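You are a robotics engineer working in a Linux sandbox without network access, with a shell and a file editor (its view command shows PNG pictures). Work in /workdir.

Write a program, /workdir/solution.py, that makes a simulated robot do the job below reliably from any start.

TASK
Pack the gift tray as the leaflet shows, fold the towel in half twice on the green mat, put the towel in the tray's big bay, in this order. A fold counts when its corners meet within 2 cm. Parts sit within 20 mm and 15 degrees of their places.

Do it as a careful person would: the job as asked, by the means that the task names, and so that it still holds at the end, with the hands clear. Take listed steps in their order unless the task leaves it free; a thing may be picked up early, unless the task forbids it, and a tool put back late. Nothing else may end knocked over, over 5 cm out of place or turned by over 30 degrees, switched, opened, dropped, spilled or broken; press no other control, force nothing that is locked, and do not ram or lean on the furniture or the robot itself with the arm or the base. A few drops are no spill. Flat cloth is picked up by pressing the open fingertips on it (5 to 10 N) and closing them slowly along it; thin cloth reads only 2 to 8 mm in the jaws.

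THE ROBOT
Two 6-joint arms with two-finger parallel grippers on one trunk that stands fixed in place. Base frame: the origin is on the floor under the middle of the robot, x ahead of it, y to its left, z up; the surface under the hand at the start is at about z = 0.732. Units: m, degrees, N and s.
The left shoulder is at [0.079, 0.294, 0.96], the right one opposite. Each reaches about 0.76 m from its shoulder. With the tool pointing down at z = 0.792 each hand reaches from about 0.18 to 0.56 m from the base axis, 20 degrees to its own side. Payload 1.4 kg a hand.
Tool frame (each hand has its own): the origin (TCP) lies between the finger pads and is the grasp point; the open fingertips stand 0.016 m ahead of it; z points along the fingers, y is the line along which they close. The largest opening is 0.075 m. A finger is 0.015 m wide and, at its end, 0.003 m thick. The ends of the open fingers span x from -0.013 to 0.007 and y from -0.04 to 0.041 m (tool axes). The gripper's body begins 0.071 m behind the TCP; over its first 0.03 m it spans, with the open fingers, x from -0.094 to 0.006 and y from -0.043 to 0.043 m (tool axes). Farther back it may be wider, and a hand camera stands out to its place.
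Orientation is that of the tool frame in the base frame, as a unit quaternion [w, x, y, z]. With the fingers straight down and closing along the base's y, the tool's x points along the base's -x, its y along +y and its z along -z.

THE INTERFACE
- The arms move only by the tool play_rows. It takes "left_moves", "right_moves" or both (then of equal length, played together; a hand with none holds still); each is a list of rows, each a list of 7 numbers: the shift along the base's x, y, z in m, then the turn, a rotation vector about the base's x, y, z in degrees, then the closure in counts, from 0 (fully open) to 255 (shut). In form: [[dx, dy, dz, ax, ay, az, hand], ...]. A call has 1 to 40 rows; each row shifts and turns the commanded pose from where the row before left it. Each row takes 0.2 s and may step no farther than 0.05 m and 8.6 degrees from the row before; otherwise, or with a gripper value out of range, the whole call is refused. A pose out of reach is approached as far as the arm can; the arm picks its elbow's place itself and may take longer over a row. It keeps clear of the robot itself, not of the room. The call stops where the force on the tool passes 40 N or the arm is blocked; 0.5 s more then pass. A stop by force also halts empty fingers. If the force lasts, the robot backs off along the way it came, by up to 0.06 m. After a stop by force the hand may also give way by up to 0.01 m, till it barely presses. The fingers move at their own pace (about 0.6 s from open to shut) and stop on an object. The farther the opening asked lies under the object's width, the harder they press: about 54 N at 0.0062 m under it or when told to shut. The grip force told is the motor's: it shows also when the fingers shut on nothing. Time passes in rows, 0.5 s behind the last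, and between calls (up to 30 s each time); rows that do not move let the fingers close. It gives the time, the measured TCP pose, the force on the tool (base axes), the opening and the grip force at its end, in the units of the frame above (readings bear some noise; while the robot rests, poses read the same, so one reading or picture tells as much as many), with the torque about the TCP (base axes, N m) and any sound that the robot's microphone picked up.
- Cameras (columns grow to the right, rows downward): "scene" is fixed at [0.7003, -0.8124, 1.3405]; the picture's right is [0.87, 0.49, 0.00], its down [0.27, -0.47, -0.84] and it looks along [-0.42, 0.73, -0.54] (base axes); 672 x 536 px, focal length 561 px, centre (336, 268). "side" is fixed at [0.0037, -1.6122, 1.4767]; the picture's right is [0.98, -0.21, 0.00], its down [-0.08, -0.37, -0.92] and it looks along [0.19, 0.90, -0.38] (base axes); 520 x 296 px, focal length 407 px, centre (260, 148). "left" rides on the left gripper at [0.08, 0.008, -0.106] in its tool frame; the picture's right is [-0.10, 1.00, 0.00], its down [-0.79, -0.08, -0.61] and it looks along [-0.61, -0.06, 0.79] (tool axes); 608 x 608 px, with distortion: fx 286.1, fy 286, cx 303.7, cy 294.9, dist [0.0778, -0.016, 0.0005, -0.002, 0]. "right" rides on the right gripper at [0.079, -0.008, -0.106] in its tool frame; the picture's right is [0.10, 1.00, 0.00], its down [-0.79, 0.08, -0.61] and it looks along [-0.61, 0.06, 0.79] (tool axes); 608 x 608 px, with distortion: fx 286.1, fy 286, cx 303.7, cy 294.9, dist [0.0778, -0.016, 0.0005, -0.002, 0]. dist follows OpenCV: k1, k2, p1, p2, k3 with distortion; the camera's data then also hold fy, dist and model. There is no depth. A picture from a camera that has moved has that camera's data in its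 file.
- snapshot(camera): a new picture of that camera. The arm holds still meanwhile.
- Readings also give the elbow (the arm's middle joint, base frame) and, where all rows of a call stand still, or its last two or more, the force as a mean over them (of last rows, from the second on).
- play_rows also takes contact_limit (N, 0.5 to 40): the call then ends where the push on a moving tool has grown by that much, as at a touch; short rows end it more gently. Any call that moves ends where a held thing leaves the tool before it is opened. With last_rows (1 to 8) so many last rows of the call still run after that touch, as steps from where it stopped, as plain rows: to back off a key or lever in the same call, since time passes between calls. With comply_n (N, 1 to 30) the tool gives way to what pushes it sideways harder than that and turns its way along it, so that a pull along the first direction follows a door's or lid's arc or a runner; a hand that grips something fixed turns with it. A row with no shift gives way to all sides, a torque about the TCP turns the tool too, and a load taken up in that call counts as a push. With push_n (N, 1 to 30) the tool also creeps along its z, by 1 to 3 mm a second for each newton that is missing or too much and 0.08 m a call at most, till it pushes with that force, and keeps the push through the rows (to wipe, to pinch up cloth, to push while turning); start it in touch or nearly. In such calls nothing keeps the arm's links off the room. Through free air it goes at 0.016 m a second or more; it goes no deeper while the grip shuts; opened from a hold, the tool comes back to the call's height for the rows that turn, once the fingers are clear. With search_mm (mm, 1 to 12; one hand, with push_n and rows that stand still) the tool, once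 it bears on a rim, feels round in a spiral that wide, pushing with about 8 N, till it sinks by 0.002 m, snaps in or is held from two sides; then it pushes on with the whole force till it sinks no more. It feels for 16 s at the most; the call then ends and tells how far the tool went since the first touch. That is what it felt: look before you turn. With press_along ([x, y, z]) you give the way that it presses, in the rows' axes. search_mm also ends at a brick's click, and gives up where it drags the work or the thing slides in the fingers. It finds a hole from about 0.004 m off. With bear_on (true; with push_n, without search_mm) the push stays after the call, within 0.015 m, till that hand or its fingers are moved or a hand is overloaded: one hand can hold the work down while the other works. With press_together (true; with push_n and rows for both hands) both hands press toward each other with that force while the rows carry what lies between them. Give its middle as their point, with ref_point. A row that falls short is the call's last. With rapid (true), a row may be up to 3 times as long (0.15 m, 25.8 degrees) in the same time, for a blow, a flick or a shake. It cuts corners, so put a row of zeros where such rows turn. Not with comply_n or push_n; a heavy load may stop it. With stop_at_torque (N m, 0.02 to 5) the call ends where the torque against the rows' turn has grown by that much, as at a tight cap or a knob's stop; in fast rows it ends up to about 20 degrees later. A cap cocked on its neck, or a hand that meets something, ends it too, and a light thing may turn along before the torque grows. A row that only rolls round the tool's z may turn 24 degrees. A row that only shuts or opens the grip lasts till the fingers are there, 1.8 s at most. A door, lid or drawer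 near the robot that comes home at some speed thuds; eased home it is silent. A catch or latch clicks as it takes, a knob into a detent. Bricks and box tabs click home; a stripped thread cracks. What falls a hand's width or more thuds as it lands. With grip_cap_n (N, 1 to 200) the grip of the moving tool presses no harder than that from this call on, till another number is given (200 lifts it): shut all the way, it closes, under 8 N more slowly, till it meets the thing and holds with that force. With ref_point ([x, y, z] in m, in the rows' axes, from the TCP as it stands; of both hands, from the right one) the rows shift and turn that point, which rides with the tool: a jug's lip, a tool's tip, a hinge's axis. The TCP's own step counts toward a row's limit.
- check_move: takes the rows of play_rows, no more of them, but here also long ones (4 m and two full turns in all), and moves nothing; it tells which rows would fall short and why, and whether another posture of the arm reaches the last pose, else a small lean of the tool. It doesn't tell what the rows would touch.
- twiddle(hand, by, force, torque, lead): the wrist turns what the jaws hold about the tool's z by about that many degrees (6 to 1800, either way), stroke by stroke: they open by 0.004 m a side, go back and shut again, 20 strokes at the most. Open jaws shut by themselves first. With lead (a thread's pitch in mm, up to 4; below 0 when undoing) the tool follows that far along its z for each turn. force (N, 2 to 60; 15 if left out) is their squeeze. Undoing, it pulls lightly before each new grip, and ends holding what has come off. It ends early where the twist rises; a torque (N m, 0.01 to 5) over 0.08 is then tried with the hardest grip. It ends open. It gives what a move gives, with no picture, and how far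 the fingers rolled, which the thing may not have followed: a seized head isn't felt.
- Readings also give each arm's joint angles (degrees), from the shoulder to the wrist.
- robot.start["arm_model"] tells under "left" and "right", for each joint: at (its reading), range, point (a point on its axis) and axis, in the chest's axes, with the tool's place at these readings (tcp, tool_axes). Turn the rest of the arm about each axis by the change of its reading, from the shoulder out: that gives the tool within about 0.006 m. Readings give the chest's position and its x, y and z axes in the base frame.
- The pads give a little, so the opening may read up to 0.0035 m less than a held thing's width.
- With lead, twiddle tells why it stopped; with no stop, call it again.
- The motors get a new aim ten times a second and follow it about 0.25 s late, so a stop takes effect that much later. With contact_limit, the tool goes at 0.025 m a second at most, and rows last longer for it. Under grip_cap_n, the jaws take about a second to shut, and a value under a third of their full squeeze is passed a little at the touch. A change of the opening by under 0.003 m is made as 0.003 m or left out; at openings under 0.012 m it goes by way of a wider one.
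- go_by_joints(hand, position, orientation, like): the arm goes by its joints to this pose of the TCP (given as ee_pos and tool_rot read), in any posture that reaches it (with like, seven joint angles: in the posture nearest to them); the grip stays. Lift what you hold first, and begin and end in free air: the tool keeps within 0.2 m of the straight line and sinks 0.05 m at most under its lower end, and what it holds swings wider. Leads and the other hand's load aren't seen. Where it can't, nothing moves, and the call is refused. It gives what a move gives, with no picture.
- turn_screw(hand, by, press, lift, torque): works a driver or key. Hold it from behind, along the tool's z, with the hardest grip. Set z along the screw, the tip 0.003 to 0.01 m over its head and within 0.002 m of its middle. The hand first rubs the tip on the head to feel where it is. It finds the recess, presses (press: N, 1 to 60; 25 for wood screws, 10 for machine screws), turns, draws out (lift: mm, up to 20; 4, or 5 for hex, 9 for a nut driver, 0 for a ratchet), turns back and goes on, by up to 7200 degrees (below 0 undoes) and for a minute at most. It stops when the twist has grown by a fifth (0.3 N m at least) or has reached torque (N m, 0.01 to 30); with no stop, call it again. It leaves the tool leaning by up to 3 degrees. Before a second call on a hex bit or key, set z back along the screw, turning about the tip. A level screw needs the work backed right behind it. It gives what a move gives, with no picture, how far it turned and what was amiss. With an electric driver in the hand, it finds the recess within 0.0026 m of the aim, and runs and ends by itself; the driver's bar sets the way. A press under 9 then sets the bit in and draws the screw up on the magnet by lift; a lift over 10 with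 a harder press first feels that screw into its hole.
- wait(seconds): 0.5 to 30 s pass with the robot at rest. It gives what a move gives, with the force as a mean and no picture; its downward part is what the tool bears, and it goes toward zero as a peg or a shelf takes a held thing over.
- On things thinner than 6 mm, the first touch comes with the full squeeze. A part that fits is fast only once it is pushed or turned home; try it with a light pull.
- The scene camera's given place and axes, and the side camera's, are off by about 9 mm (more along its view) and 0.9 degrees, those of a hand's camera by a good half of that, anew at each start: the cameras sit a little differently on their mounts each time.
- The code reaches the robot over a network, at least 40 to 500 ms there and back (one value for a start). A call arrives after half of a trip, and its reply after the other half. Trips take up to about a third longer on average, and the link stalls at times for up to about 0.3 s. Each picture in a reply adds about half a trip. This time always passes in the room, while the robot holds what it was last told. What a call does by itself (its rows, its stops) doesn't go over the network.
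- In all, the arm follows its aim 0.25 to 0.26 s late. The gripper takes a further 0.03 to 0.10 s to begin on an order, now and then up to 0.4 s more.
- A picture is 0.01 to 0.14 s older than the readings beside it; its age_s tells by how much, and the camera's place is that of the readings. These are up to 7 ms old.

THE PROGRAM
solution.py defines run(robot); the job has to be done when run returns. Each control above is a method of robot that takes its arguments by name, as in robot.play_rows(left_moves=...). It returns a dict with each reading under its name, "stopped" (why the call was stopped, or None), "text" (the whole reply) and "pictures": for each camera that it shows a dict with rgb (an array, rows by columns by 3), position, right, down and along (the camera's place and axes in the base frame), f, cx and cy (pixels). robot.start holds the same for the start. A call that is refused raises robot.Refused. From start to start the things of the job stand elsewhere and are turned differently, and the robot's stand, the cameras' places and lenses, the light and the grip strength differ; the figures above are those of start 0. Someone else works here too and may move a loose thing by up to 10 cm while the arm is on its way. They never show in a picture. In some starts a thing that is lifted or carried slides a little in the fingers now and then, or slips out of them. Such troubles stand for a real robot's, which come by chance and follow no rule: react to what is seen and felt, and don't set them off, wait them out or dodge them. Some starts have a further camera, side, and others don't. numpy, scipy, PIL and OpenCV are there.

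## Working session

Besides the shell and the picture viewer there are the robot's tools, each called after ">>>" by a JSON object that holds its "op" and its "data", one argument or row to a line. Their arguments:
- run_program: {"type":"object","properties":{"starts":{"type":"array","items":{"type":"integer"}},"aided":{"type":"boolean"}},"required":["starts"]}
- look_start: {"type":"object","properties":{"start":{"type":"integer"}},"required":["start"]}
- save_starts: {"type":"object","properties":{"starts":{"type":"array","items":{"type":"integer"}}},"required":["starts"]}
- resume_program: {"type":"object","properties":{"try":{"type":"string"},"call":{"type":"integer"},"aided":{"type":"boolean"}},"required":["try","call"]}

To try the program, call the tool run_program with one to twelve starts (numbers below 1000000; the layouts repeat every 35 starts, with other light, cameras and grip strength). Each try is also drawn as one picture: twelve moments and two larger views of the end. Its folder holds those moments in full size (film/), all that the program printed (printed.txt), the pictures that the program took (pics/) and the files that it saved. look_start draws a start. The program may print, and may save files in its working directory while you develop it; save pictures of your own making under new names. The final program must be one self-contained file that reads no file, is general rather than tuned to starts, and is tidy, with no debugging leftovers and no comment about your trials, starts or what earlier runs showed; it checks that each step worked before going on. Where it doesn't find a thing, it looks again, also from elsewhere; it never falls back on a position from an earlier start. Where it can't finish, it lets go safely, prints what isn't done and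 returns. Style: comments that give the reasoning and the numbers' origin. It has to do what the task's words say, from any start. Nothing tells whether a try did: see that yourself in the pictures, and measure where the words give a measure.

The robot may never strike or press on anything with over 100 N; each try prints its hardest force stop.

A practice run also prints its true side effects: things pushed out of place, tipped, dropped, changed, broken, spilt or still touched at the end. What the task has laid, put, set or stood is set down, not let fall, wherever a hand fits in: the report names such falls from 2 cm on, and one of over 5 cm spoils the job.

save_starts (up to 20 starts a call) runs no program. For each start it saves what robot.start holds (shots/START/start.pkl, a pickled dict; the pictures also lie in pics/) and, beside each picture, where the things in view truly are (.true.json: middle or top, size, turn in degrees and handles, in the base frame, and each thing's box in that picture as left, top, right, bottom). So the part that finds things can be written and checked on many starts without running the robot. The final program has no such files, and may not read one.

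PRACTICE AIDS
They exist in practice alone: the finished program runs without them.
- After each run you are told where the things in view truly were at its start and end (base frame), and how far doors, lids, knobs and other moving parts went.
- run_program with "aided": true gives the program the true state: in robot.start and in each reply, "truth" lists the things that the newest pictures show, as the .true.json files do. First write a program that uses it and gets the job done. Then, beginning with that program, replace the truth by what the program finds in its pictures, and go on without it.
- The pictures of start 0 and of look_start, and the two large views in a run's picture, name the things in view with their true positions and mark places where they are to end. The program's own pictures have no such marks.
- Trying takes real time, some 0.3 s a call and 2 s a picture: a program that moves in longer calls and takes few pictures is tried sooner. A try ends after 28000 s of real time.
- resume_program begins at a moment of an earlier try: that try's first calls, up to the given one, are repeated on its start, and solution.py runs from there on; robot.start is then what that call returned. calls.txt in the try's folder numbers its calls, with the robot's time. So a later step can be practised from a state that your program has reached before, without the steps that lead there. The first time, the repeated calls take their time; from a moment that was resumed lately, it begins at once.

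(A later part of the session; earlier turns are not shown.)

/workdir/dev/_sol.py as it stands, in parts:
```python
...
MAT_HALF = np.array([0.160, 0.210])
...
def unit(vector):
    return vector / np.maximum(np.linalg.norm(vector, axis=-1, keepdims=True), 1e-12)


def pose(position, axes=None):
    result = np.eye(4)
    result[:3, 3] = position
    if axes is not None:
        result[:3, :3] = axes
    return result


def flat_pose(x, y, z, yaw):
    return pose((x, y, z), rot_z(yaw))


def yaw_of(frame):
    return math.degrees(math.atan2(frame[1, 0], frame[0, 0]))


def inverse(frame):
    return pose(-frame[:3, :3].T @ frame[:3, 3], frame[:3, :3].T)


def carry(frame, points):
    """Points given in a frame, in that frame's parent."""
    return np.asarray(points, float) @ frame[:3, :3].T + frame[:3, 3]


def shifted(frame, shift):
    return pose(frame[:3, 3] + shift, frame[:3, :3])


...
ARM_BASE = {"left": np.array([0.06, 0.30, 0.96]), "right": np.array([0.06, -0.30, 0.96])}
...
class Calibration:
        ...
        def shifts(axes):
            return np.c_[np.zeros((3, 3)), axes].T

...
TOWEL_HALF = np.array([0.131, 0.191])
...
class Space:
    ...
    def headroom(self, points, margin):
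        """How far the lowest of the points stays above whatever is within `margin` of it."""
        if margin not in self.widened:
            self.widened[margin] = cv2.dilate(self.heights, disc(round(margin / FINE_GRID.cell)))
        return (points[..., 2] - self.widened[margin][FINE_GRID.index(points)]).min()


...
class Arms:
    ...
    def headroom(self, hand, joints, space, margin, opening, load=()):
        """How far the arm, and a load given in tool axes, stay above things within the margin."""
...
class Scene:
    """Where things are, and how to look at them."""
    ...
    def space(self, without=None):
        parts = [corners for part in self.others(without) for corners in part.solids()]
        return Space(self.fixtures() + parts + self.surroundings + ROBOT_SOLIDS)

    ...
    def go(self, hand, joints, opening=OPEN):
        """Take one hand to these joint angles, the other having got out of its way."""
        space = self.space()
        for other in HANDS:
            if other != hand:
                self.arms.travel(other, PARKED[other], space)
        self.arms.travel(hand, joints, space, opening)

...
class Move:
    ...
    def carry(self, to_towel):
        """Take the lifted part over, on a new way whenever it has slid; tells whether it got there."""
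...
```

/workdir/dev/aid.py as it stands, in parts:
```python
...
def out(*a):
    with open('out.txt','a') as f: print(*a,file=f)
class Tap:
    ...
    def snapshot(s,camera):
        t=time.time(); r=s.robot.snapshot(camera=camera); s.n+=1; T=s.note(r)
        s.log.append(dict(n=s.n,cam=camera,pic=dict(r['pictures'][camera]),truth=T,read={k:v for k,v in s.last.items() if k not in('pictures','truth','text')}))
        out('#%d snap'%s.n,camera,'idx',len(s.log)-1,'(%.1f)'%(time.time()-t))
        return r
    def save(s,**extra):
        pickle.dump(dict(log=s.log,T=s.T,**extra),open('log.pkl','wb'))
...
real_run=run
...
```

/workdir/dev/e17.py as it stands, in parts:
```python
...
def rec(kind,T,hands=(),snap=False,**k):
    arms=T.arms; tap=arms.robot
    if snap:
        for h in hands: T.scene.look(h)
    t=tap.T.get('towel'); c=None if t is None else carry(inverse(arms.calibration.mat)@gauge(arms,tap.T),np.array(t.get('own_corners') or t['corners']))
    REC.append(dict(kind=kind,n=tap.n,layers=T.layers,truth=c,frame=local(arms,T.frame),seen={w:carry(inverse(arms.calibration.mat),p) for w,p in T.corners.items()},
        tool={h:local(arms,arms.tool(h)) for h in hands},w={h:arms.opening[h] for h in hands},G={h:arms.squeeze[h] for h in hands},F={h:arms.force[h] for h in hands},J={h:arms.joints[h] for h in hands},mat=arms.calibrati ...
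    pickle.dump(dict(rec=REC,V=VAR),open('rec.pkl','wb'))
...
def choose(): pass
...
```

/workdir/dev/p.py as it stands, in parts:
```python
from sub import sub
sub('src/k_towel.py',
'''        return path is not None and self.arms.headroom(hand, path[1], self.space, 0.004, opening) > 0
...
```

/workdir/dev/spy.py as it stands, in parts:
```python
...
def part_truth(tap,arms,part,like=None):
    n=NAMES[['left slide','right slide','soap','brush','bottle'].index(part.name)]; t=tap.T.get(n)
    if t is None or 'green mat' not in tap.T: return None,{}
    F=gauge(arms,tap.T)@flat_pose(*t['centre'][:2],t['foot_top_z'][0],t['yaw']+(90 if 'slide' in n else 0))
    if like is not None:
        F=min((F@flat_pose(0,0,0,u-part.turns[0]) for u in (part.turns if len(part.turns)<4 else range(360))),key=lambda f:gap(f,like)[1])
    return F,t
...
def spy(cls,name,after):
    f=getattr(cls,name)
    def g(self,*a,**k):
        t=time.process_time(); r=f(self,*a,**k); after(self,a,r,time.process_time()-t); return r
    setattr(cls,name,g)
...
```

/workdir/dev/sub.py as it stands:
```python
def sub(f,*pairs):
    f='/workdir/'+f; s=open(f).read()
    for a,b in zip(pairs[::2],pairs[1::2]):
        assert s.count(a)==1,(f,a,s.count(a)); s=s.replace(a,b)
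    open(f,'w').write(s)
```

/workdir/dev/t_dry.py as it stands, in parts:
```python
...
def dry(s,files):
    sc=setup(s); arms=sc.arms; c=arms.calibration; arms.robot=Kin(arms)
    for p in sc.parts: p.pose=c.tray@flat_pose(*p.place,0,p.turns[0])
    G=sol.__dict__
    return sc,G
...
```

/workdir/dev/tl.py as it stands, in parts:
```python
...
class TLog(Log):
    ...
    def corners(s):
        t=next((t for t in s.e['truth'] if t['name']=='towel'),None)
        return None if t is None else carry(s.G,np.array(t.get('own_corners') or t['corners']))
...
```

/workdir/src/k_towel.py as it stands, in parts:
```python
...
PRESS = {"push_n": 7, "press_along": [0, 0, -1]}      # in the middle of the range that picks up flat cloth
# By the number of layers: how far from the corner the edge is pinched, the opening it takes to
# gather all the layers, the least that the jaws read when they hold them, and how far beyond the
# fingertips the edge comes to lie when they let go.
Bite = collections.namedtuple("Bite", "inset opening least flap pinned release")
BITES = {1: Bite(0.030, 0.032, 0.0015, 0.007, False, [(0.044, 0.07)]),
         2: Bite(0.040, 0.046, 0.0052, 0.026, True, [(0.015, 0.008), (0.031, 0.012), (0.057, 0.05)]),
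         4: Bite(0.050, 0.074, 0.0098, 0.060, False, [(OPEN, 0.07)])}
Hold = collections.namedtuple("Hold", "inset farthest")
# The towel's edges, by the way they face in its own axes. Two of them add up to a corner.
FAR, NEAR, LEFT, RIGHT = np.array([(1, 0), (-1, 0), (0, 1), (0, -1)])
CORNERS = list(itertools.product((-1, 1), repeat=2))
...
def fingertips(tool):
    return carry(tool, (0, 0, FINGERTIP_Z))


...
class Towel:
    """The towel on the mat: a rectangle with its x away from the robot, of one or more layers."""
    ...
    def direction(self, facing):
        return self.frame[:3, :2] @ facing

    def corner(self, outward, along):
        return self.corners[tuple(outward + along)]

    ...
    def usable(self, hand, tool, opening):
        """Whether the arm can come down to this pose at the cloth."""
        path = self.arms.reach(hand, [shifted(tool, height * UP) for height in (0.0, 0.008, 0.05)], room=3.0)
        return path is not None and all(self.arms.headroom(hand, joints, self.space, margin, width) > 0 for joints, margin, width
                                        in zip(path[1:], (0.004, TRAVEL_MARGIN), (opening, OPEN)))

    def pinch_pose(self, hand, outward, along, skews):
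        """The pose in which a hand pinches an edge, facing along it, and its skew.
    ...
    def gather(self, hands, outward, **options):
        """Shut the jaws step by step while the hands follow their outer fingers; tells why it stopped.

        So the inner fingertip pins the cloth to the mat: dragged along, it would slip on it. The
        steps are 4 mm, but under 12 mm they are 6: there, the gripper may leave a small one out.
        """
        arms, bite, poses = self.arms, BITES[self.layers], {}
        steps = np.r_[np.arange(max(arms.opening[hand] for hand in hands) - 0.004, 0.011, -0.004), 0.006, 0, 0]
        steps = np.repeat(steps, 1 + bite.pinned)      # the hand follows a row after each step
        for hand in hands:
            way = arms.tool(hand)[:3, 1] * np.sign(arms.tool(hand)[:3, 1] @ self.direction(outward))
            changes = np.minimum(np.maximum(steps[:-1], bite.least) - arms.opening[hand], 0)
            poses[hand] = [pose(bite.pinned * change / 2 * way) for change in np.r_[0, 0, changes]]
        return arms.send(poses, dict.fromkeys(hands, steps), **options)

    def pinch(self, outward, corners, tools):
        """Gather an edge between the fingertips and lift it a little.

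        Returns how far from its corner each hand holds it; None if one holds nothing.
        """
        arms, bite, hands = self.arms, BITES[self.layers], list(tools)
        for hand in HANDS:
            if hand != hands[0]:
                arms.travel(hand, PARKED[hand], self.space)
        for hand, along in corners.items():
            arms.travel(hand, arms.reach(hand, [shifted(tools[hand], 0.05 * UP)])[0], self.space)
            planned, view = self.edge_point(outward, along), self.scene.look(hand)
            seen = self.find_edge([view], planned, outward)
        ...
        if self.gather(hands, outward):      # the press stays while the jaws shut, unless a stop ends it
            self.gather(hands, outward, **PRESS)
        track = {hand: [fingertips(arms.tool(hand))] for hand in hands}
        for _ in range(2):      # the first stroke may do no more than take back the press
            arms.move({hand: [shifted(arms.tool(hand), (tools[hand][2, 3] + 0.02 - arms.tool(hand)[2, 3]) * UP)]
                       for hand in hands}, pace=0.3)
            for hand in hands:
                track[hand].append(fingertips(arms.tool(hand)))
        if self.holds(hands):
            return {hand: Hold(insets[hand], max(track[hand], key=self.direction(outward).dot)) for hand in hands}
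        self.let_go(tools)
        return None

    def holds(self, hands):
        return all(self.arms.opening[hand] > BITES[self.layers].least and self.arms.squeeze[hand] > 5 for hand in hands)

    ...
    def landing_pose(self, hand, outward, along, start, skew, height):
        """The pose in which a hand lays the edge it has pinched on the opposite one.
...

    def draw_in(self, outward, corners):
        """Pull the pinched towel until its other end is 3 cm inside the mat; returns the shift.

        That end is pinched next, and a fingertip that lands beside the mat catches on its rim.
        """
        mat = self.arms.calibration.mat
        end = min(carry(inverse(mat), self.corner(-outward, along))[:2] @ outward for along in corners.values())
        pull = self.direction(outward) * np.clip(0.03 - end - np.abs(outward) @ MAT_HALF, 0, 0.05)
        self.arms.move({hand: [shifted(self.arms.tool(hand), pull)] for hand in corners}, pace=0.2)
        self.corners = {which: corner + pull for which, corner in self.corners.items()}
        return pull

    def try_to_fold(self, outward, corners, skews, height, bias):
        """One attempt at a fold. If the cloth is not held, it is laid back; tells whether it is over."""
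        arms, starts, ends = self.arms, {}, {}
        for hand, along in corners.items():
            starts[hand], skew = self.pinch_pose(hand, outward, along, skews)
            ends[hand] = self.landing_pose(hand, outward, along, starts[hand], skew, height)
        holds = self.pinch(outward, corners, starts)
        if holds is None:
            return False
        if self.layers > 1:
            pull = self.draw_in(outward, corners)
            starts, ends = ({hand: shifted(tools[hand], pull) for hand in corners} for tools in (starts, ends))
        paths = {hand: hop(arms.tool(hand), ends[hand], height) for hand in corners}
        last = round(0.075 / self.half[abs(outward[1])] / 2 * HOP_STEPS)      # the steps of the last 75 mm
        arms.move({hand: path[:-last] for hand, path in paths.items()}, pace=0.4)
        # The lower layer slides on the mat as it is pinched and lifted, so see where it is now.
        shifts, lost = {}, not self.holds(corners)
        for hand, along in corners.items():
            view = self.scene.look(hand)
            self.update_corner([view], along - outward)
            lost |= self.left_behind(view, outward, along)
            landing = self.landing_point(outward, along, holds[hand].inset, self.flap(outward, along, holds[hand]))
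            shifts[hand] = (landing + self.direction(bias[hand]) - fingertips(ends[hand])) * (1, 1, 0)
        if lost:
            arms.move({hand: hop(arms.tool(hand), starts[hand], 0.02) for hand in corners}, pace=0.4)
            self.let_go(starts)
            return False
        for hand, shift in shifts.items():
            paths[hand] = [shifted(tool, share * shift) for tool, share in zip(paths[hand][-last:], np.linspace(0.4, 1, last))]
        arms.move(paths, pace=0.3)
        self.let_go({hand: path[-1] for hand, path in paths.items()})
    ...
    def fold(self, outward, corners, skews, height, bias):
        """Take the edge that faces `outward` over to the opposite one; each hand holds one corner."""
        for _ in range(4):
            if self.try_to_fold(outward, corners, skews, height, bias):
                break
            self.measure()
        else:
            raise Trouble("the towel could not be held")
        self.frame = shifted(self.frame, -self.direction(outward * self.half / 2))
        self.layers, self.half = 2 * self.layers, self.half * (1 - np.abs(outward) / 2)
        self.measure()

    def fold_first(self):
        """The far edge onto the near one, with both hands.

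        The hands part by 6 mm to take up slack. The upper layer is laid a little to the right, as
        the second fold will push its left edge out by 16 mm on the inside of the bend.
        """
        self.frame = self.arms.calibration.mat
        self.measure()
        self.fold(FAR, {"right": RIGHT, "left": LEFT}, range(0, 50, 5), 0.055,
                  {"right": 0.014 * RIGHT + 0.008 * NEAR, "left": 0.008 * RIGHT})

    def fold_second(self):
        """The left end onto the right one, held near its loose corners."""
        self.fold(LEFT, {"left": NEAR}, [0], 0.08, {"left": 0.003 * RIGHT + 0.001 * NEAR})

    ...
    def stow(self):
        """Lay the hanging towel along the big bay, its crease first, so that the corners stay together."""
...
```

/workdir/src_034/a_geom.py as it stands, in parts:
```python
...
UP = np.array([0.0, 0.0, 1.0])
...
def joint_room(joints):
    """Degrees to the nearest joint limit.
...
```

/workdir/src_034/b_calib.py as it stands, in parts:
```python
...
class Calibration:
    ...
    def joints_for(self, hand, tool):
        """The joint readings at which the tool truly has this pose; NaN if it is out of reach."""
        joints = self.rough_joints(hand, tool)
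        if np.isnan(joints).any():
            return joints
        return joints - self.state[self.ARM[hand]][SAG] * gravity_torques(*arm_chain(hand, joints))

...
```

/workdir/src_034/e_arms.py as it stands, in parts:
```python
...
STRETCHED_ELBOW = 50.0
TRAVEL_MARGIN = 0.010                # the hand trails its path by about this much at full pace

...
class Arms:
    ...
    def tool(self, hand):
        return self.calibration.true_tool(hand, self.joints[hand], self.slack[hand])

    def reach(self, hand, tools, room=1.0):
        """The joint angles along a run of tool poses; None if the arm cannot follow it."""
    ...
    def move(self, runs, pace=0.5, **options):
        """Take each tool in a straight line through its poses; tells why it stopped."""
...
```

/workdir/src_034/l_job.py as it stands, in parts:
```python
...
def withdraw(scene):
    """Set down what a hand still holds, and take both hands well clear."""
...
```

View /workdir/start0/pics/000_scene.png

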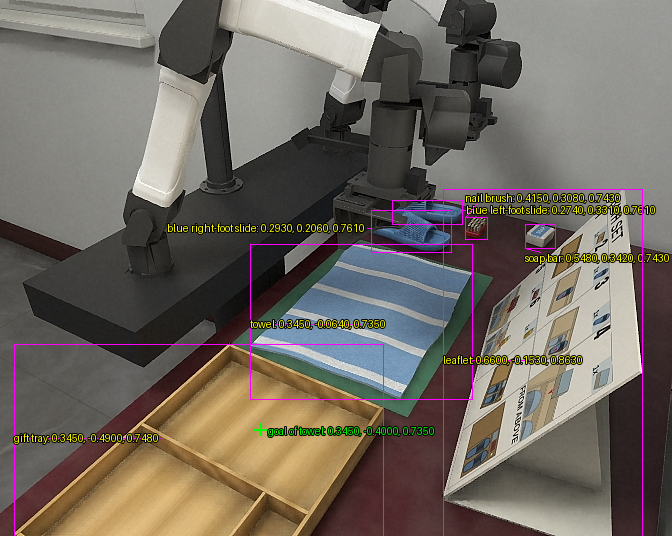

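```bash
cd /workdir && cat src/f_survey.py && python3 - <<'E'
from PIL import Image
ims=[Image.open(f'start0/pics/000_{c}.png') for c in ('left','side')]
W=Image.new('RGB',(608+1040,608)); W.paste(ims[0],(0,0)); W.paste(ims[1].resize((1040,592)),(608,0)); W.save('pics/m.png')
E
```

```text
# ---------------------------------------------------------------------------------------------
# Getting to know the workplace
# ---------------------------------------------------------------------------------------------

MAT_COLOUR = np.array([77.0, 111.0, 88.0])     # the mat in white light: every camera's reference
COARSE_TO_FINE = (30, 30, 20, 15, 10, 6, 4, 3, 2, 1.5, 1, 1, 1)
LEAFLET_HALF = np.array([0.0965, 0.210])      # its footprint; it leans back and is 0.265 high
LEAFLET = np.array([(x, y, z) for y in (-0.222, 0.222)       # with 12 mm to spare all round
                    for x, z in ((-0.114, 0), (0.0, 0.275), (0.04, 0.275), (0.109, 0))])


def look_around(arms, places):
    views = []
    for hand in HANDS:
        for place in places[hand]:
            if arms.follow({hand: joint_line(arms.joints[hand], posture(hand, *place))}):
                raise Trouble(f"the {hand} arm was stopped while looking around")
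            views.append(arms.picture(hand))
        arms.follow({hand: joint_line(arms.joints[hand], PARKED[hand])})
    return views


def calibrate(arms, views):
    """Calibrate from scratch on these views; tells whether mat and tray were found and fit."""
    calibration = arms.calibration = Calibration()
    for hand in HANDS:
        own = [view for view in views if view.hand == hand]
        green = np.vstack([view.colours[opened(view.green & view.clear, 2)] for view in own])
        if len(green) < 2000:
            return False
        arms.gains[hand] = arms.gains[hand] * MAT_COLOUR / np.median(green, axis=0)
        calibration.set_mount(hand, *fit_mount(hand, own))
        for view in own:
            arms.prepare(view)
    mat = find_rectangle(TABLE_GRID.gather(views, MAT_Z, lambda v: 1.0 * v.green - v.table), MAT_HALF)
    calibration.state[Calibration.MAT] = mat * (1e3, 1e3, 1)
    # The mat alone settles the arms well enough to look for the tray; then both count.
    typical, spread = calibration.state.copy(), calibration.covariance.copy()
    calibration.refine(views, COARSE_TO_FINE, with_tray=False)
    typical[Calibration.TRAY] = calibration.state[Calibration.TRAY] = rough_tray(views)
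    calibration.covariance = spread
    return all(map(fits_well, calibration.refine(views, COARSE_TO_FINE[3:], expected=typical)))


def rough_tray(views):
    """The tray is where wood is seen and no view shows the table or the mat."""
    evidence = TABLE_GRID.gather(views, 0.75, lambda v: 1.0 * v.wood - 5 * opened(v.table | v.green, 2))
    return find_rectangle(evidence, TRAY_HALF, range(-40, 41, 4)) * (1e3, 1e3, 1)


def tray_misfit(view, place):
    """Of the strips along a tray's outline, the share that shows table inside it or wood outside."""
    pixels = np.argwhere(view.clear[::6, ::6]) * 6
    rays = view.rays(pixels[:, ::-1])
    misses = outline_misses(view.camera, rays, place, TRAY_HALF, [TABLE_Z, TRAY_TOP_Z])
    steep = unit(rays) @ view.camera[2, :3] < -0.5
    strips = tuple(pixels[steep & (np.abs(np.abs(misses) - 25) < 15)].T)
    outside = misses[steep & (np.abs(np.abs(misses) - 25) < 15)] > 0
    wrong = np.where(outside, view.wood[strips], (view.table | view.green)[strips])
    return wrong.sum() / (len(wrong) + 100)


def fits_well(misses):
    return len(misses) > 200 and np.median(misses) < 1.2


def find_surroundings(views, calibration):
    """The tall things next to the work, as convex solids: the leaflet, and the wall on the left.

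    Both stand where no view shows the table.
    """
    local = TABLE_GRID.local(calibration.mat)
    seen = TABLE_GRID.gather(views, TABLE_Z, lambda view: opened(view.table | view.green, 2)) > 0.5
    seen |= (np.abs(local) < MAT_HALF).all(-1)
    seen |= (np.abs(TABLE_GRID.local(calibration.tray)) < TRAY_HALF + 0.01).all(-1)
    beyond_mat = (local[..., 0] > MAT_HALF[0]) & (np.abs(local[..., 1]) < 0.6)
    # The leaflet faces the robot. What lies behind its ridge is hidden anyway and tells nothing.
    evidence = np.where(seen, -1.0, beyond_mat & (local[..., 0] < MAT_HALF[0] + LEAFLET_HALF[0] * 2.5))
    x, y, yaw = find_rectangle(evidence, LEAFLET_HALF, np.arange(-30, 31, 1.5))
    leaflet = carry(flat_pose(x, y, TABLE_Z, yaw), LEAFLET)
    # The table ends along the mat's short side, where the share of it seen drops off. A skirting
    # board keeps it 17 mm from the wall.
    ys = local[seen & (np.abs(local[..., 0] - 0.08) < 0.25), 1]
    wall_y = max(np.arange(MAT_HALF[1] + 0.1, 0.8, 0.002),
                 key=lambda y: np.sum(np.sign(y - ys) * np.maximum(1 - np.abs(y - ys) / 0.04, 0)))
    wall = carry(calibration.mat, box_corners((-0.6, wall_y + 0.014, 0), (0.7, wall_y + 0.4, 1)))
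    return [leaflet, wall, carry(calibration.tray, NEIGHBOURS)]


def find_stripes(views, calibration):
    """The towel's white stripes, each as the points of a thin solid with 4 mm to spare."""
    grid = Grid(calibration.mat[:2, 3] - 0.25, calibration.mat[:2, 3] + 0.25, 0.002)
    white = grid.gather(views, TOWEL_Z, lambda view: 1.0 - 2 * (view.green | view.blue | view.table)) > 0
    white &= (np.abs(grid.local(calibration.mat)) < MAT_HALF).all(-1)
    labels, count = ndimage.label(grown(opened(white, 1), 2))
    stripes = [grid.points[labels == k + 1] for k in range(count)]
    return [np.vstack([np.c_[points, np.full(len(points), z)] for z in (MAT_Z, MAT_Z + 0.003)])
            for points in stripes if len(points) > 200]


def survey(arms):
    """Look around and calibrate. Returns the views."""
    arms.follow({"right": joint_line(arms.joints["right"], PARKED["right"])})
    arms.follow({"left": joint_line(arms.joints["left"], PARKED["left"])})
    views = look_around(arms, SURVEY)
    if not calibrate(arms, views):
        # Look again, from a little higher and with the hands turned.
        views = look_around(arms, {hand: [(x, y, z + 0.02, heading - 10, tilt, bank)
                                          for x, y, z, heading, tilt, bank in SURVEY[hand]]
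                                   for hand in HANDS})
        if not calibrate(arms, views):
            raise Trouble("the mat and the tray were not found")
    return views
```

View /workdir/pics/m.png

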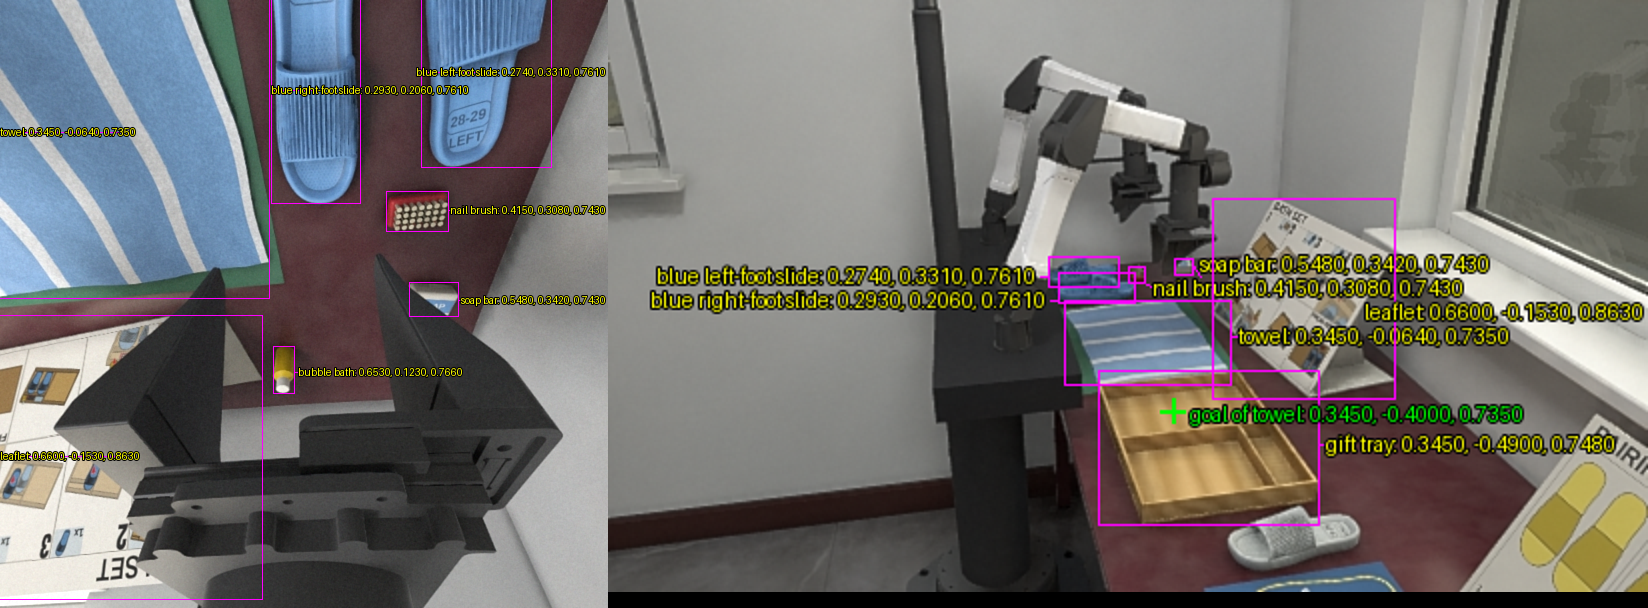

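```bash
cd /workdir && grep -l "LEFT BEHIND" runs/03[3-9]*/out.txt runs/04*/out.txt; cp -r src src_040; cd dev && python3 - <<'E'
from sub import sub
sub('src/k_towel.py',
'''# By the number of layers: how far from the corner the edge is pinched, the opening it takes to
# gather all the layers, the least that the jaws read when they hold them, and how far beyond the
# fingertips the edge comes to lie when they let go.
''','''# By the number of layers: how far from the corner the edge is pinched; the opening it takes to
# gather all the layers; the least that the jaws read when they hold them; how far beyond the
# fingertips the edge comes to lie; whether the inner fingertip stays put while the jaws shut; and
# the steps of letting go, each an opening and a rise, which leave the flap lying flat.
''',
'4: Bite(0.050, 0.074,','4: Bite(0.040, 0.074,',
'''Hold = collections''','''DOUBLED_PLY = 0.00285    # squeezed hard, one layer reads less than this, unless it is bunched up
Hold = collections''',
'''        """Shut the jaws step by step while the hands follow their outer fingers; tells why it stopped.

        So the inner fingertip pins the cloth to the mat: dragged along, it would slip on it. The
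        steps are 4 mm, but under 12 mm they are 6: there, the gripper may leave a small one out.
        """''','''        """Shut the jaws step by step; tells why it stopped.

        For a pinned bite the hand follows its outer finger, so that the inner one does not draw the
        upper layer along. The steps are 4 mm, but 6 under 12 mm, where a small one may be left out.
        """''',
'''    def pinch(self, outward, corners, tools):
        """Gather an edge between the fingertips and lift it a little.

        Returns how far from its corner each hand holds it; None if one holds nothing.
        """''','''    def pinch(self, outward, corners, tools, choosy=False):
        """Gather an edge between the fingertips and lift it a little; returns how each hand holds it.

        None if one holds nothing or, if choosy, a bunch, of which it is not known how far it unrolls.
        """''',
'''        if self.holds(hands):
            return {hand: Hold(''','''        bunched = any(arms.opening[hand] > DOUBLED_PLY and arms.squeeze[hand] > 30 for hand in hands)
        if self.holds(hands) and not (choosy and bunched):
            return {hand: Hold(''',
'self.arms.squeeze[hand] > 5 for','self.arms.squeeze[hand] > HOLDING for',
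'''    def draw_in(self, outward, corners):
        """Pull the pinched towel until its other end is 3 cm inside the mat; returns the shift.

        That end is pinched next, and a fingertip that lands beside the mat catches on its rim.
        """
        mat = self.arms.calibration.mat
        end = min(carry(inverse(mat), self.corner(-outward, along))[:2] @ outward for along in corners.values())
        pull = self.direction(outward) * np.clip(0.03 - end - np.abs(outward) @ MAT_HALF, 0, 0.05)
        self.arms.move({hand: [shifted(self.arms.tool(hand), pull)] for hand in corners}, pace=0.2)
        self.corners = {which: corner + pull for which, corner in self.corners.items()}
        return pull

    def try_to_fold(self, outward, corners, skews, height, bias):
        """One attempt at a fold. If the cloth is not held, it is laid back; tells whether it is over."""
        arms, starts, ends = self.arms, {}, {}
        for hand, along in corners.items():
            starts[hand], skew = self.pinch_pose(hand, outward, along, skews)
            ends[hand] = self.landing_pose(hand, outward, along, starts[hand], skew, height)
        holds = self.pinch(outward, corners, starts)
        if holds is None:
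            return False
        if self.layers > 1:
            pull = self.draw_in(outward, corners)
            starts, ends = ({hand: shifted(tools[hand], pull) for hand in corners} for tools in (starts, ends))
''','''    def draw_in(self, start):
        """Pull the towel by its left end, pinched at this pose, along the mat; returns the shifted pose.

        Its right end should come 3 cm inside the mat, since a fingertip that lands beside the mat
        catches on its rim, and within 0.42 m of the left shoulder, since farther out that hand cannot
        lean as it should. The pull is straight away from the towel's middle, so that it does not turn.
        """
        arms, end, middle = self.arms, self.corner(RIGHT, NEAR), self.frame[:3, 3]
        way, pull = unit((fingertips(start) - middle) * (1, 1, 0)), np.zeros(3)
        while True:
            end_y, crease_y = carry(inverse(arms.calibration.mat), np.array([end, middle]) + pull)[:, 1]
            enough = end_y > 0.03 - MAT_HALF[1] and np.linalg.norm((end + pull - ARM_BASE["left"])[:2]) < 0.42
            if enough or crease_y > MAT_HALF[1] - 0.03 or not self.usable("left", shifted(start, pull + 0.01 * way), 0.03):
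                break
            pull = pull + 0.01 * way
        arms.move({"left": [shifted(arms.tool("left"), pull)]}, pace=0.2)
        self.frame = shifted(self.frame, pull)
        self.corners = {which: corner + pull for which, corner in self.corners.items()}
        return shifted(start, pull)

    def try_to_fold(self, outward, corners, skews, height, bias, choosy):
        """One attempt at a fold. If the cloth is not held, it is laid back; tells whether it is over."""
        arms, starts, skew = self.arms, {}, {}
        for hand, along in corners.items():
            starts[hand], skew[hand] = self.pinch_pose(hand, outward, along, skews)
        holds = self.pinch(outward, corners, starts, choosy)
        if holds is None:
            return False
        if self.layers > 1:
            starts["left"] = self.draw_in(starts["left"])
        ends = {hand: self.landing_pose(hand, outward, along, starts[hand], skew[hand], height)
                for hand, along in corners.items()}
''',
'''            shifts[hand] = (landing + self.direction(bias[hand]) - fingertips(ends[hand])) * (1, 1, 0)''',
'''            shifts[hand] = (landing + self.direction(bias(hand, starts[hand])) - fingertips(ends[hand])) * (1, 1, 0)''',
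'''        for _ in range(4):
            if self.try_to_fold(outward, corners, skews, height, bias):''','''        for attempt in range(6):
            if self.try_to_fold(outward, corners, skews, height, bias, self.layers == 1 and attempt < 3):''',
'''        The hands part by 6 mm to take up slack. The upper layer is laid a little to the right, as
        the second fold will push its left edge out by 16 mm on the inside of the bend.
        """
        self.frame = self.arms.calibration.mat
        self.measure()
        self.fold(FAR, {"right": RIGHT, "left": LEFT}, range(0, 50, 5), 0.055,
                  {"right": 0.014 * RIGHT + 0.008 * NEAR, "left": 0.008 * RIGHT})
''','''        The upper layer is laid a little to the right, as the second fold will push its left edge out
        by 16 mm on the inside of the bend. A tilted hand holds the cloth nearer its corner than its
        fingertips tell, by 0.1 mm a degree. The hands part by 5 mm to take up slack.
        """
        def bias(hand, start):
            tilt = math.degrees(math.asin(-start[2, 0]))
            return 0.014 * RIGHT + 0.008 * NEAR if hand == "right" else (0.0085 + 0.0001 * tilt) * RIGHT + 0.002 * NEAR

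        self.frame = self.arms.calibration.mat
        self.measure()
        self.fold(FAR, {"right": RIGHT, "left": LEFT}, range(0, 50, 5), 0.055, bias)
''',
'''0.08, {"left": 0.003 * RIGHT + 0.001 * NEAR})''','''0.08, lambda *_: 0.003 * RIGHT + 0.001 * NEAR)''')
sub('src/e_arms.py','''TRAVEL_MARGIN = 0.010 ''','''HOLDING = 3.0                        # N of grip; open jaws read under 1
TRAVEL_MARGIN = 0.010 ''')
sub('src/l_job.py','arms.squeeze[hand] > 5','arms.squeeze[hand] > HOLDING')
E
cat > e22.py <<'E'
# whole job with structured records (after e17.py)
import resource
SC=[]
spy(Scene,'__init__',lambda s,a,r,t:SC.append(s))
def rss(): return resource.getrusage(resource.RUSAGE_SELF).ru_maxrss//1024
spy(Towel,'draw_in',lambda T,a,r,t:(out('DRAWN',((r-a[0])[:3,3]*1e3).round()),rec('drawn',T,['left'],snap=True,pull=(r-a[0])[:3,3])))
def experiment(tap,arms):
    choose(); out('VARIANT',VAR)
    try: real_run(tap)
    except Exception: out(traceback.format_exc()); print(traceback.format_exc()[-300:])
    out('RSS',rss()); tap.snapshot('scene'); sc=SC[0]; txt=[]
    for p in sc.parts:
        F,t=part_truth(tap,sc.arms,p)
        if F is not None: F=inverse(sc.arms.calibration.tray)@F; txt+=[p.name,((F[:2,3]-p.place)*1e3).round(),round(yaw_of(F))]
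    out('PARTS',*txt); return sc.arms
E
cat > t_dry2.py <<'E'
from t_dry import *
Scene.look=lambda s,h:None; Towel.find_edge=lambda *a:None; Towel.update_corner=lambda *a:None; Towel.left_behind=lambda *a:False; Towel.check_stowed=lambda s:None
def measure(T):
    T.space=T.scene.space()
    if T.layers==1: T.frame=T.arms.calibration.mat@flat_pose(-.003,-.003,0,3.5)
    T.corners={w:carry(T.frame,np.r_[w*T.half,0]) for w in CORNERS}
Towel.measure=measure
_d=Towel.draw_in
def d(T,s): t=time.time(); r=_d(T,s); print('pull',((r-s)[:2,3]*1e3).round(),'%.1fs'%(time.time()-t),end=' '); return r
Towel.draw_in=d
_l=Towel.landing_pose
def l(T,h,*a):
    e=_l(T,h,*a)
    if T.layers>1: print('b%d t%d J%d'%(np.degrees(np.arcsin(-e[2,1]*np.sign(e[1,1]))),np.degrees(np.arcsin(-e[2,0])),T.arms.reach('left',[e])[0][2]),end=' ')
    return e
Towel.landing_pose=l
_p=Towel.pinch_pose
def p(T,h,*a):
    r=_p(T,h,*a)
    if T.layers==4: print('stow t%d'%np.degrees(np.arcsin(-r[0][2,0])),T.arms.reach('right',[r[0]])[0].round(),end=' ')
    return r
Towel.pinch_pose=p
for s in map(int,sys.argv[1:]):
    sc,_=dry(s,[]); T=Towel(sc); t=time.time(); print(s,(sc.arms.calibration.mat[:2,3]*1e3).round(),end=' ')
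    try: T.fold_first(); T.fold_second(); T.stow(); withdraw(sc); print('ok',sc.arms.robot.calls,'%.0fs'%(time.time()-t))
    except Trouble as e: print(e)
E
python3 t_dry2.py 0 8 34 11 3 1 2 12 18 7 26 5 21 19 23
```

```text
0 [345. -65.] pull [-18.  78.] 0.0s b10 t0 J71 stow t0 [ 26.  22. 140.  14.  80.  23.] ok 113 2s
8 [345. -65.] pull [-18.  78.] 0.0s b10 t0 J71 stow t0 [ 26.  22. 140.  14.  80.  23.] ok 113 2s
34 [345. -15.] pull [-7. 29.] 0.0s b10 t0 J69 stow t0 [ 26.  23. 137.  16.  80.  22.] ok 113 2s
11 [345.  35.] pull [0. 0.] 0.0s b0 t0 J55 stow t0 [ 29.  25. 134.  17.  80.  26.] ok 113 2s
3 [345. 135.] pull [0. 0.] 0.0s b-14 t0 J70 stow t0 [ 44.  33. 119.  21.  82.  41.] ok 113 2s
1 [395. -65.] pull [0. 0.] 0.0s b29 t8 J65 stow t8 [  7.  23. 136.  12.  80.   4.] ok 113 2s
2 [395. -15.] pull [0. 0.] 0.0s b14 t8 J58 stow t8 [ 17.  24. 134.  12.  82.  14.] ok 113 2s
12 [395. 135.] pull [0. 0.] 0.0s b-14 t8 J64 stow t8 [ 40.  35. 115.  17.  86.  37.] ok 113 2s
18 [445. -65.] pull [-37. 196.] 0.0s b-14 t8 J59 stow t8 [ 39.  36. 113.  19.  86.  35.] ok 113 2s
7 [445. -15.] pull [-32. 167.] 0.0s b-14 t8 J66 stow t8 [ 41.  39. 108.  21.  86.  37.] ok 113 2s
26 [445.  35.] pull [-24. 128.] 0.0s b-14 t8 J68 stow t8 [ 41.  41. 104.  23.  86.  37.] ok 113 2s
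5 [445.  85.] pull [-15.  79.] 0.0s b-14 t8 J65 stow t8 [ 40.  42. 101.  24.  86.  37.] ok 113 2s
21 [495. -15.] pull [-37. 196.] 0.0s b-14 t8 J63 stow t8 [40. 48. 91. 29. 86. 36.] ok 113 2s
19 [495.  35.] pull [-30. 157.] 0.0s b-14 t8 J64 stow t8 [40. 50. 86. 31. 86. 36.] ok 113 2s
23 [495.  85.] pull [-22. 118.] 0.0s b-14 t8 J65 stow t8 [41. 52. 81. 34. 86. 37.] ok 113 2s
```

```bash
cd /workdir/dev && grep -n "ARM_BASE\b" ../src/a_geom.py ../src/b_calib.py | head -4; grep -n "JOINT_RANGE =" -A3 ../src/*.py; cat > t_pull2.py <<'E'
from t_dry import *
Scene.look=lambda s,h:None; Towel.find_edge=lambda *a:None
for s in map(int,sys.argv[1:]):
    sc,_=dry(s,[]); T=Towel(sc); T.space=sc.space(); T.layers=2; T.half=TOWEL_HALF*(.5,1); arms=T.arms
    mat=arms.calibration.mat; T.frame=mat@flat_pose(-.003,-.003,0,3.5)@flat_pose(-.0655,0,0,0); T.corners={w:carry(T.frame,np.r_[w*T.half,0]) for w in CORNERS}
    st,sk=T.pinch_pose('left',LEFT,NEAR,[0]); way=unit((fingertips(st)-T.frame[:3,3])*(1,1,0)); print(s,'tilt',np.degrees(np.arcsin(-st[2,0])).round(),way.round(2))
    for p in np.arange(0,.2,.03):
        for dz in (0,.02):
            t=shifted(st,p*way+dz*UP); J=arms.calibration.joints_for('left',t)
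            print('  ',(fingertips(t)*1e3).round(),J.round(),'room %.0f'%joint_room(J),'head %.0f %.0f'%tuple(1e3*arms.headroom('left',J,T.space,m,.03) for m in (.004,.01)),end='')
        print()
E
python3 t_pull2.py 0 11 1 2
```

```text
../src/a_geom.py:139:ARM_BASE = {"left": np.array([0.06, 0.30, 0.96]), "right": np.array([0.06, -0.30, 0.96])}
../src/a_geom.py:146:    shoulder = ARM_BASE[hand] + plane[:, 0] * SHOULDER_OFFSET
../src/a_geom.py:154:            np.array([ARM_BASE[hand], shoulder, elbow, pitch, wrist, wrist]),
../src/a_geom.py:161:    x, y, z = np.moveaxis(tools[..., :3, 3] - tools[..., :3, :3] @ TCP_FROM_WRIST - ARM_BASE[hand], -1, 0)
../src/a_geom.py:137:JOINT_RANGE = np.array([[-148, 173], [-88, 118], [2, 175], [-88, 88], [2, 178], [-118, 118]], float)
../src/a_geom.py-138-MIRROR = {"left": -1.0, "right": 1.0}
../src/a_geom.py-139-ARM_BASE = {"left": np.array([0.06, 0.30, 0.96]), "right": np.array([0.06, -0.30, 0.96])}
../src/a_geom.py-140-
0 tilt -4.0 [-0.22  0.98  0.  ]
   [237. 102. 737.] [ 36.  28. 132.  19.  81.  40.] room 43 head -4 -4   [237. 102. 757.] [ 36.  24. 131.  23.  81.  40.] room 44 head 16 16
   [231. 131. 737.] [ 32.  25. 137.  17.  80.  36.] room 38 head -4 -5   [231. 131. 757.] [ 32.  20. 136.  22.  80.  36.] room 39 head 16 15
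   [224. 160. 737.] [ 27.  22. 142.  16.  80.  31.] room 33 head -5 -5   [224. 160. 757.] [ 27.  18. 141.  21.  80.  31.] room 34 head 15 15
   [218. 190. 737.] [ 21.  20. 146.  15.  80.  25.] room 29 head -5 -128   [218. 190. 757.] [ 21.  15. 145.  21.  80.  25.] room 30 head 15 -108
   [211. 219. 737.] [ 14.  18. 149.  15.  81.  18.] room 26 head -154 -154   [211. 219. 757.] [ 14.  13. 148.  21.  81.  18.] room 27 head -134 -134
   [204. 248. 737.] [  6.  17. 152.  15.  81.  10.] room 23 head -154 -155   [204. 248. 757.] [  6.  11. 151.  21.  81.  10.] room 24 head -134 -135
   [198. 278. 737.] [ -2.  16. 153.  16.  82.   1.] room 22 head -155 -155   [198. 278. 757.] [ -2.  10. 152.  22.  82.   1.] room 23 head -135 -135
11 tilt -8.0 [-0.22  0.98  0.  ]
   [237. 202. 737.] [ 16.  25. 138.  22.  79.  19.] room 37 head -3 -3   [237. 202. 757.] [ 16.  21. 137.  27.  79.  19.] room 38 head 17 17
   [231. 231. 737.] [  9.  24. 141.  22.  80.  13.] room 34 head -146 -146   [231. 231. 757.] [  9.  19. 140.  27.  80.  13.] room 35 head -126 -126
   [224. 260. 737.] [  2.  23. 143.  22.  81.   6.] room 32 head -146 -146   [224. 260. 757.] [  2.  18. 142.  27.  81.   6.] room 33 head -126 -126
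   [218. 290. 737.] [ -5.  22. 144.  23.  82.  -2.] room 31 head -147 -147   [218. 290. 757.] [ -5.  18. 143.  28.  82.  -2.] room 32 head -127 -127
   [211. 319. 737.] [-13.  22. 144.  23.  83.  -9.] room 31 head -147 -147   [211. 319. 757.] [-13.  17. 143.  29.  83.  -9.] room 32 head -127 -127
   [205. 348. 737.] [-20.  23. 143.  25.  85. -17.] room 32 head -144 -146   [205. 348. 757.] [-20.  18. 143.  30.  85. -17.] room 32 head -124 -126
   [198. 378. 737.] [-28.  24. 142.  26.  86. -24.] room 33 head -140 -142   [198. 378. 757.] [-28.  19. 141.  31.  86. -24.] room 34 head -120 -122
1 tilt 8.0 [-0.19  0.98  0.  ]
   [293. 102. 737.] [ 34.  27. 130.  11.  88.  38.] room 45 head -3 -25   [293. 102. 757.] [ 34.  23. 130.  16.  88.  38.] room 45 head 17 -5
   [288. 132. 737.] [ 30.  24. 136.   9.  87.  33.] room 39 head -25 -25   [288. 132. 757.] [ 30.  20. 135.  14.  87.  33.] room 40 head -5 -5
   [282. 161. 737.] [ 25.  21. 140.   8.  86.  28.] room 35 head -25 -25   [282. 161. 757.] [ 25.  17. 139.  13.  86.  28.] room 36 head -5 -5
   [277. 191. 737.] [ 19.  19. 144.   7.  85.  23.] room 31 head -25 -25   [277. 191. 757.] [ 19.  14. 143.  12.  85.  23.] room 32 head -5 -5
   [271. 220. 737.] [ 13.  17. 147.   6.  84.  17.] room 28 head -25 -138   [271. 220. 757.] [ 13.  12. 146.  12.  84.  16.] room 29 head -5 -118
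   [265. 250. 737.] [  6.  16. 149.   6.  83.   9.] room 26 head -138 -175   [265. 250. 757.] [  6.  11. 148.  12.  83.   9.] room 27 head -118 -155
   [260. 279. 737.] [ -2.  15. 151.   7.  82.   2.] room 24 head -175 -175   [260. 279. 757.] [ -2.  10. 150.  13.  82.   2.] room 25 head -155 -155
2 tilt 8.0 [-0.19  0.98  0.  ]
   [293. 152. 737.] [ 26.  23. 137.   9.  86.  29.] room 38 head -3 -25   [293. 152. 757.] [ 26.  19. 136.  14.  86.  29.] room 39 head 17 -5
   [288. 182. 737.] [ 20.  21. 141.   8.  85.  24.] room 34 head -25 -25   [288. 182. 757.] [ 20.  17. 140.  13.  85.  24.] room 35 head -5 -5
   [282. 211. 737.] [ 14.  19. 144.   7.  84.  18.] room 31 head -25 -25   [282. 211. 757.] [ 14.  14. 143.  13.  84.  18.] room 32 head -5 -5
   [277. 241. 737.] [  8.  18. 147.   7.  83.  11.] room 28 head -25 -25   [277. 241. 757.] [  8.  13. 145.  13.  83.  11.] room 30 head -5 -5
   [271. 270. 737.] [  1.  17. 148.   7.  82.   4.] room 27 head -25 -138   [271. 270. 757.] [  1.  11. 147.  13.  82.   4.] room 28 head -5 -118
   [265. 300. 737.] [ -7.  16. 149.   8.  81.  -3.] room 26 head -138 -175   [265. 300. 757.] [ -7.  11. 148.  14.  81.  -3.] room 27 head -118 -155
   [260. 329. 737.] [-15.  16. 148.   9.  81. -11.] room 27 head -173 -175   [260. 329. 757.] [-15.  11. 147.  16.  81. -11.] room 28 head -153 -155
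```

```bash
cd /workdir && cat src/a_geom.py
```

```text
"""Pack the bath-set gift tray, fold the towel twice and lay it in the tray's big bay.

The readings put a hand up to some degrees off, so the program first calibrates both arms and
their cameras on the mat and the tray, and then plans in true coordinates (m, degrees).
"""
import collections
import contextlib
import copy
import functools
import itertools
import math

import cv2
import numpy as np
from scipy import ndimage, spatial

HANDS = ("left", "right")
UP = np.array([0.0, 0.0, 1.0])

# Sizes of the things of the job. Heights are above the floor.
TABLE_Z = 0.730
MAT_Z = 0.732
MAT_HALF = np.array([0.160, 0.210])
TRAY_HALF = np.array([0.135, 0.185])
TRAY_TOP_Z = 0.766
TRAY_FLOOR_Z = 0.735


class Trouble(Exception):
    """A step of the job could not be done."""


# ---------------------------------------------------------------------------------------------
# Poses and kinematics
# ---------------------------------------------------------------------------------------------

def rotation(vector):
    return cv2.Rodrigues(np.radians(np.asarray(vector, float)))[0]


def rotation_vector(matrix):
    return np.degrees(cv2.Rodrigues(np.ascontiguousarray(matrix))[0].ravel())


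def rot_x(angle):
    c, s = math.cos(math.radians(angle)), math.sin(math.radians(angle))
    return np.array([[1, 0, 0], [0, c, -s], [0, s, c]])


def rot_y(angle):
    c, s = math.cos(math.radians(angle)), math.sin(math.radians(angle))
    return np.array([[c, 0, s], [0, 1, 0], [-s, 0, c]])


def rot_z(angle):
    c, s = math.cos(math.radians(angle)), math.sin(math.radians(angle))
    return np.array([[c, -s, 0], [s, c, 0], [0, 0, 1]])


def wrap(angle, period=360.0):
    return (angle + period / 2) % period - period / 2


def unit(vector):
    return vector / np.maximum(np.linalg.norm(vector, axis=-1, keepdims=True), 1e-12)


def pose(position, axes=None):
    result = np.eye(4)
    result[:3, 3] = position
    if axes is not None:
        result[:3, :3] = axes
    return result


def flat_pose(x, y, z, yaw):
    return pose((x, y, z), rot_z(yaw))


def yaw_of(frame):
    return math.degrees(math.atan2(frame[1, 0], frame[0, 0]))


def inverse(frame):
    return pose(-frame[:3, :3].T @ frame[:3, 3], frame[:3, :3].T)


def carry(frame, points):
    """Points given in a frame, in that frame's parent."""
    return np.asarray(points, float) @ frame[:3, :3].T + frame[:3, 3]


def shifted(frame, shift):
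    return pose(frame[:3, 3] + shift, frame[:3, :3])


def blend(a, b, share):
    turn = rotation(share * rotation_vector(b[:3, :3] @ a[:3, :3].T))
    return pose(a[:3, 3] + share * (b[:3, 3] - a[:3, 3]), turn @ a[:3, :3])


def gap(a, b):
    """Distance and angle between two poses."""
    return (np.linalg.norm(b[:3, 3] - a[:3, 3]),
            np.linalg.norm(rotation_vector(b[:3, :3] @ a[:3, :3].T)))


def box_corners(low, high):
    return np.array(list(itertools.product(*zip(low, high))), float)


def box_surface(low, high, spacing):
    """Points on the faces of a box."""
    lines = [np.linspace(a, b, 2 + int((b - a) / spacing)) for a, b in zip(low, high)]
    points = np.stack(np.meshgrid(*lines, indexing="ij"), -1).reshape(-1, 3)
    return points[(np.isclose(points, low) | np.isclose(points, high)).any(1)]


def tool_axes(heading, tilt, bank=0.0):
    """Fingers down, the camera looking towards `heading`, the fingers tilted that way by `tilt`.

    Without bank the closing line stays level, so both fingertips are equally high.
    """
    return rot_z(heading) @ rot_y(-tilt) @ rot_x(bank) @ np.diag([-1.0, 1.0, -1.0])


def tip_pose(point, heading, tilt, bank=0.0):
    """The tool's pose with the middle between its fingertips' lower edges at this point."""
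    axes = tool_axes(heading, tilt, bank)
    return pose(point - axes @ (np.clip(tilt, -3, 3) * 0.001, 0, FINGERTIP_Z), axes)


# Link lengths and joint ranges as arm_model gives them (its locked third joint is left out).
SHOULDER_OFFSET, UPPER_ARM, FOREARM, WRIST_LINK = 0.020, 0.2640, 0.2522, 0.0740
FOREARM_BEND = 13.75
TCP_FROM_WRIST = np.array([0.0437, 0.0, 0.1663])
JOINT_RANGE = np.array([[-148, 173], [-88, 118], [2, 175], [-88, 88], [2, 178], [-118, 118]], float)
MIRROR = {"left": -1.0, "right": 1.0}
ARM_BASE = {"left": np.array([0.06, 0.30, 0.96]), "right": np.array([0.06, -0.30, 0.96])}


def arm_chain(hand, joints):
    """The tool's pose, a point on each joint's axis, and each joint's axis."""
    side = MIRROR[hand]
    plane = rot_z(side * joints[0])
    shoulder = ARM_BASE[hand] + plane[:, 0] * SHOULDER_OFFSET
    elbow = shoulder + plane @ rot_y(joints[1])[:, 2] * UPPER_ARM
    pitch = elbow + plane @ rot_y(joints[1] + joints[2] - FOREARM_BEND)[:, 2] * FOREARM
    link = plane @ rot_y(joints[1] + joints[2] + joints[3])
    wrist = pitch + link[:, 2] * WRIST_LINK
    axes = link @ rot_x(side * (joints[4] - 90)) @ rot_z(side * joints[5])
    across = plane[:, 1]
    return (pose(wrist + axes @ TCP_FROM_WRIST, axes),
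            np.array([ARM_BASE[hand], shoulder, elbow, pitch, wrist, wrist]),
            np.array([side * UP, across, across, across, side * link[:, 0], side * axes[:, 2]]))


def solve_arm(hand, tools):
    """The joint angles (elbow up) for one tool pose or an array of them; NaN where too far away."""
    side = MIRROR[hand]
    x, y, z = np.moveaxis(tools[..., :3, 3] - tools[..., :3, :3] @ TCP_FROM_WRIST - ARM_BASE[hand], -1, 0)
    bearing = np.arctan2(y, x)
    # The tool's axes as seen in the arm's own upright plane.
    c, s = np.cos(bearing)[..., None], np.sin(bearing)[..., None]
    ahead = c * tools[..., 0, :3] + s * tools[..., 1, :3]
    aside = c * tools[..., 1, :3] - s * tools[..., 0, :3]
    pitch = np.arctan2(ahead[..., 2], tools[..., 2, 2]) % (2 * np.pi)
    swing = -np.arcsin(np.clip(aside[..., 2], -1, 1))
    roll = np.arctan2(aside[..., 0], aside[..., 1])
    out = np.hypot(x, y) - SHOULDER_OFFSET - WRIST_LINK * np.sin(pitch)
    up = z - WRIST_LINK * np.cos(pitch)
    cosine = (out ** 2 + up ** 2 - UPPER_ARM ** 2 - FOREARM ** 2) / (2 * UPPER_ARM * FOREARM)
    bend = np.arccos(np.where(np.abs(cosine) <= 1, cosine, np.nan))
    shoulder = np.arctan2(out, up) - np.arctan2(FOREARM * np.sin(bend), UPPER_ARM + FOREARM * cosine)
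    elbow = bend + math.radians(FOREARM_BEND)
    return np.degrees(np.stack([side * bearing, shoulder, elbow, pitch - shoulder - elbow,
                                np.pi / 2 + side * swing, side * roll], -1))


def joint_room(joints):
    """Degrees to the nearest joint limit.

    An elbow within 16 degrees of straight counts as one: there the arm swings and misreads forces.
    """
    room = np.minimum(joints - JOINT_RANGE[:, 0], JOINT_RANGE[:, 1] - joints).min(-1)
    return np.nan_to_num(np.minimum(room, joints[..., 2] - FOREARM_BEND - 16), nan=-180.0)


def gravity_torques(tool, points, axes):
    """Rough torque of the arm's own weight about each joint (N m), from masses of a light arm."""
    masses = np.array([1.2, 0.5, 0.6, 0.4, 0.4, 0.7])
    places = np.array([(points[1] + points[2]) / 2, points[2], (points[2] + points[3]) / 2,
                       points[3], points[4], points[4] + tool[:3, :3] @ (0.01, 0.0, 0.07)])
    beyond = np.arange(6) >= np.array([0, 0, 2, 4, 5, 5])[:, None]
    lever = (beyond * masses) @ places - (beyond @ masses)[:, None] * points
    return 9.81 * (lever[:, 0] * axes[:, 1] - lever[:, 1] * axes[:, 0])


# One finger, seen from the side and from the camera (tool axes, stereo from two openings):
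# for each z, the x of its flaring far edge and its thickness. Its near edge is straight.
FINGER_NEAR_X = 0.0055
FINGERTIP_Z = 0.016
FINGER_Z = np.array([16, 10, 2, -4, -9, -14, -20, -26, -34, -42, -49, -55, -60]) * 1e-3
FINGER_FAR_X = np.array([-6, -10.5, -18.5, -24, -28.5, -33.5, -38, -44, -53, -64, -77, -90, -92]) * 1e-3
FINGER_THICKNESS = np.array([3.2, 3.9, 5.3, 6.4, 7.3, 8.6, 10.3, 12.8, 16.3, 19.0, 21.8, 23.6, 24]) * 1e-3
FINGER_PAD = 0.001      # the visible inner face lies this far behind the opening that is read
OPEN = 0.075


def finger_points(opening, side):
    """Corners of one finger's cross-sections: (section, corner, xyz), outer corners first."""
    inner = np.full_like(FINGER_Z, side * (opening / 2 + FINGER_PAD))
    outer = side * (opening / 2 + FINGER_THICKNESS)
    near = np.full_like(FINGER_Z, FINGER_NEAR_X)
    return np.stack([np.c_[near, outer, FINGER_Z], np.c_[FINGER_FAR_X, outer, FINGER_Z],
                     np.c_[FINGER_FAR_X, inner, FINGER_Z], np.c_[near, inner, FINGER_Z]], axis=1)
```

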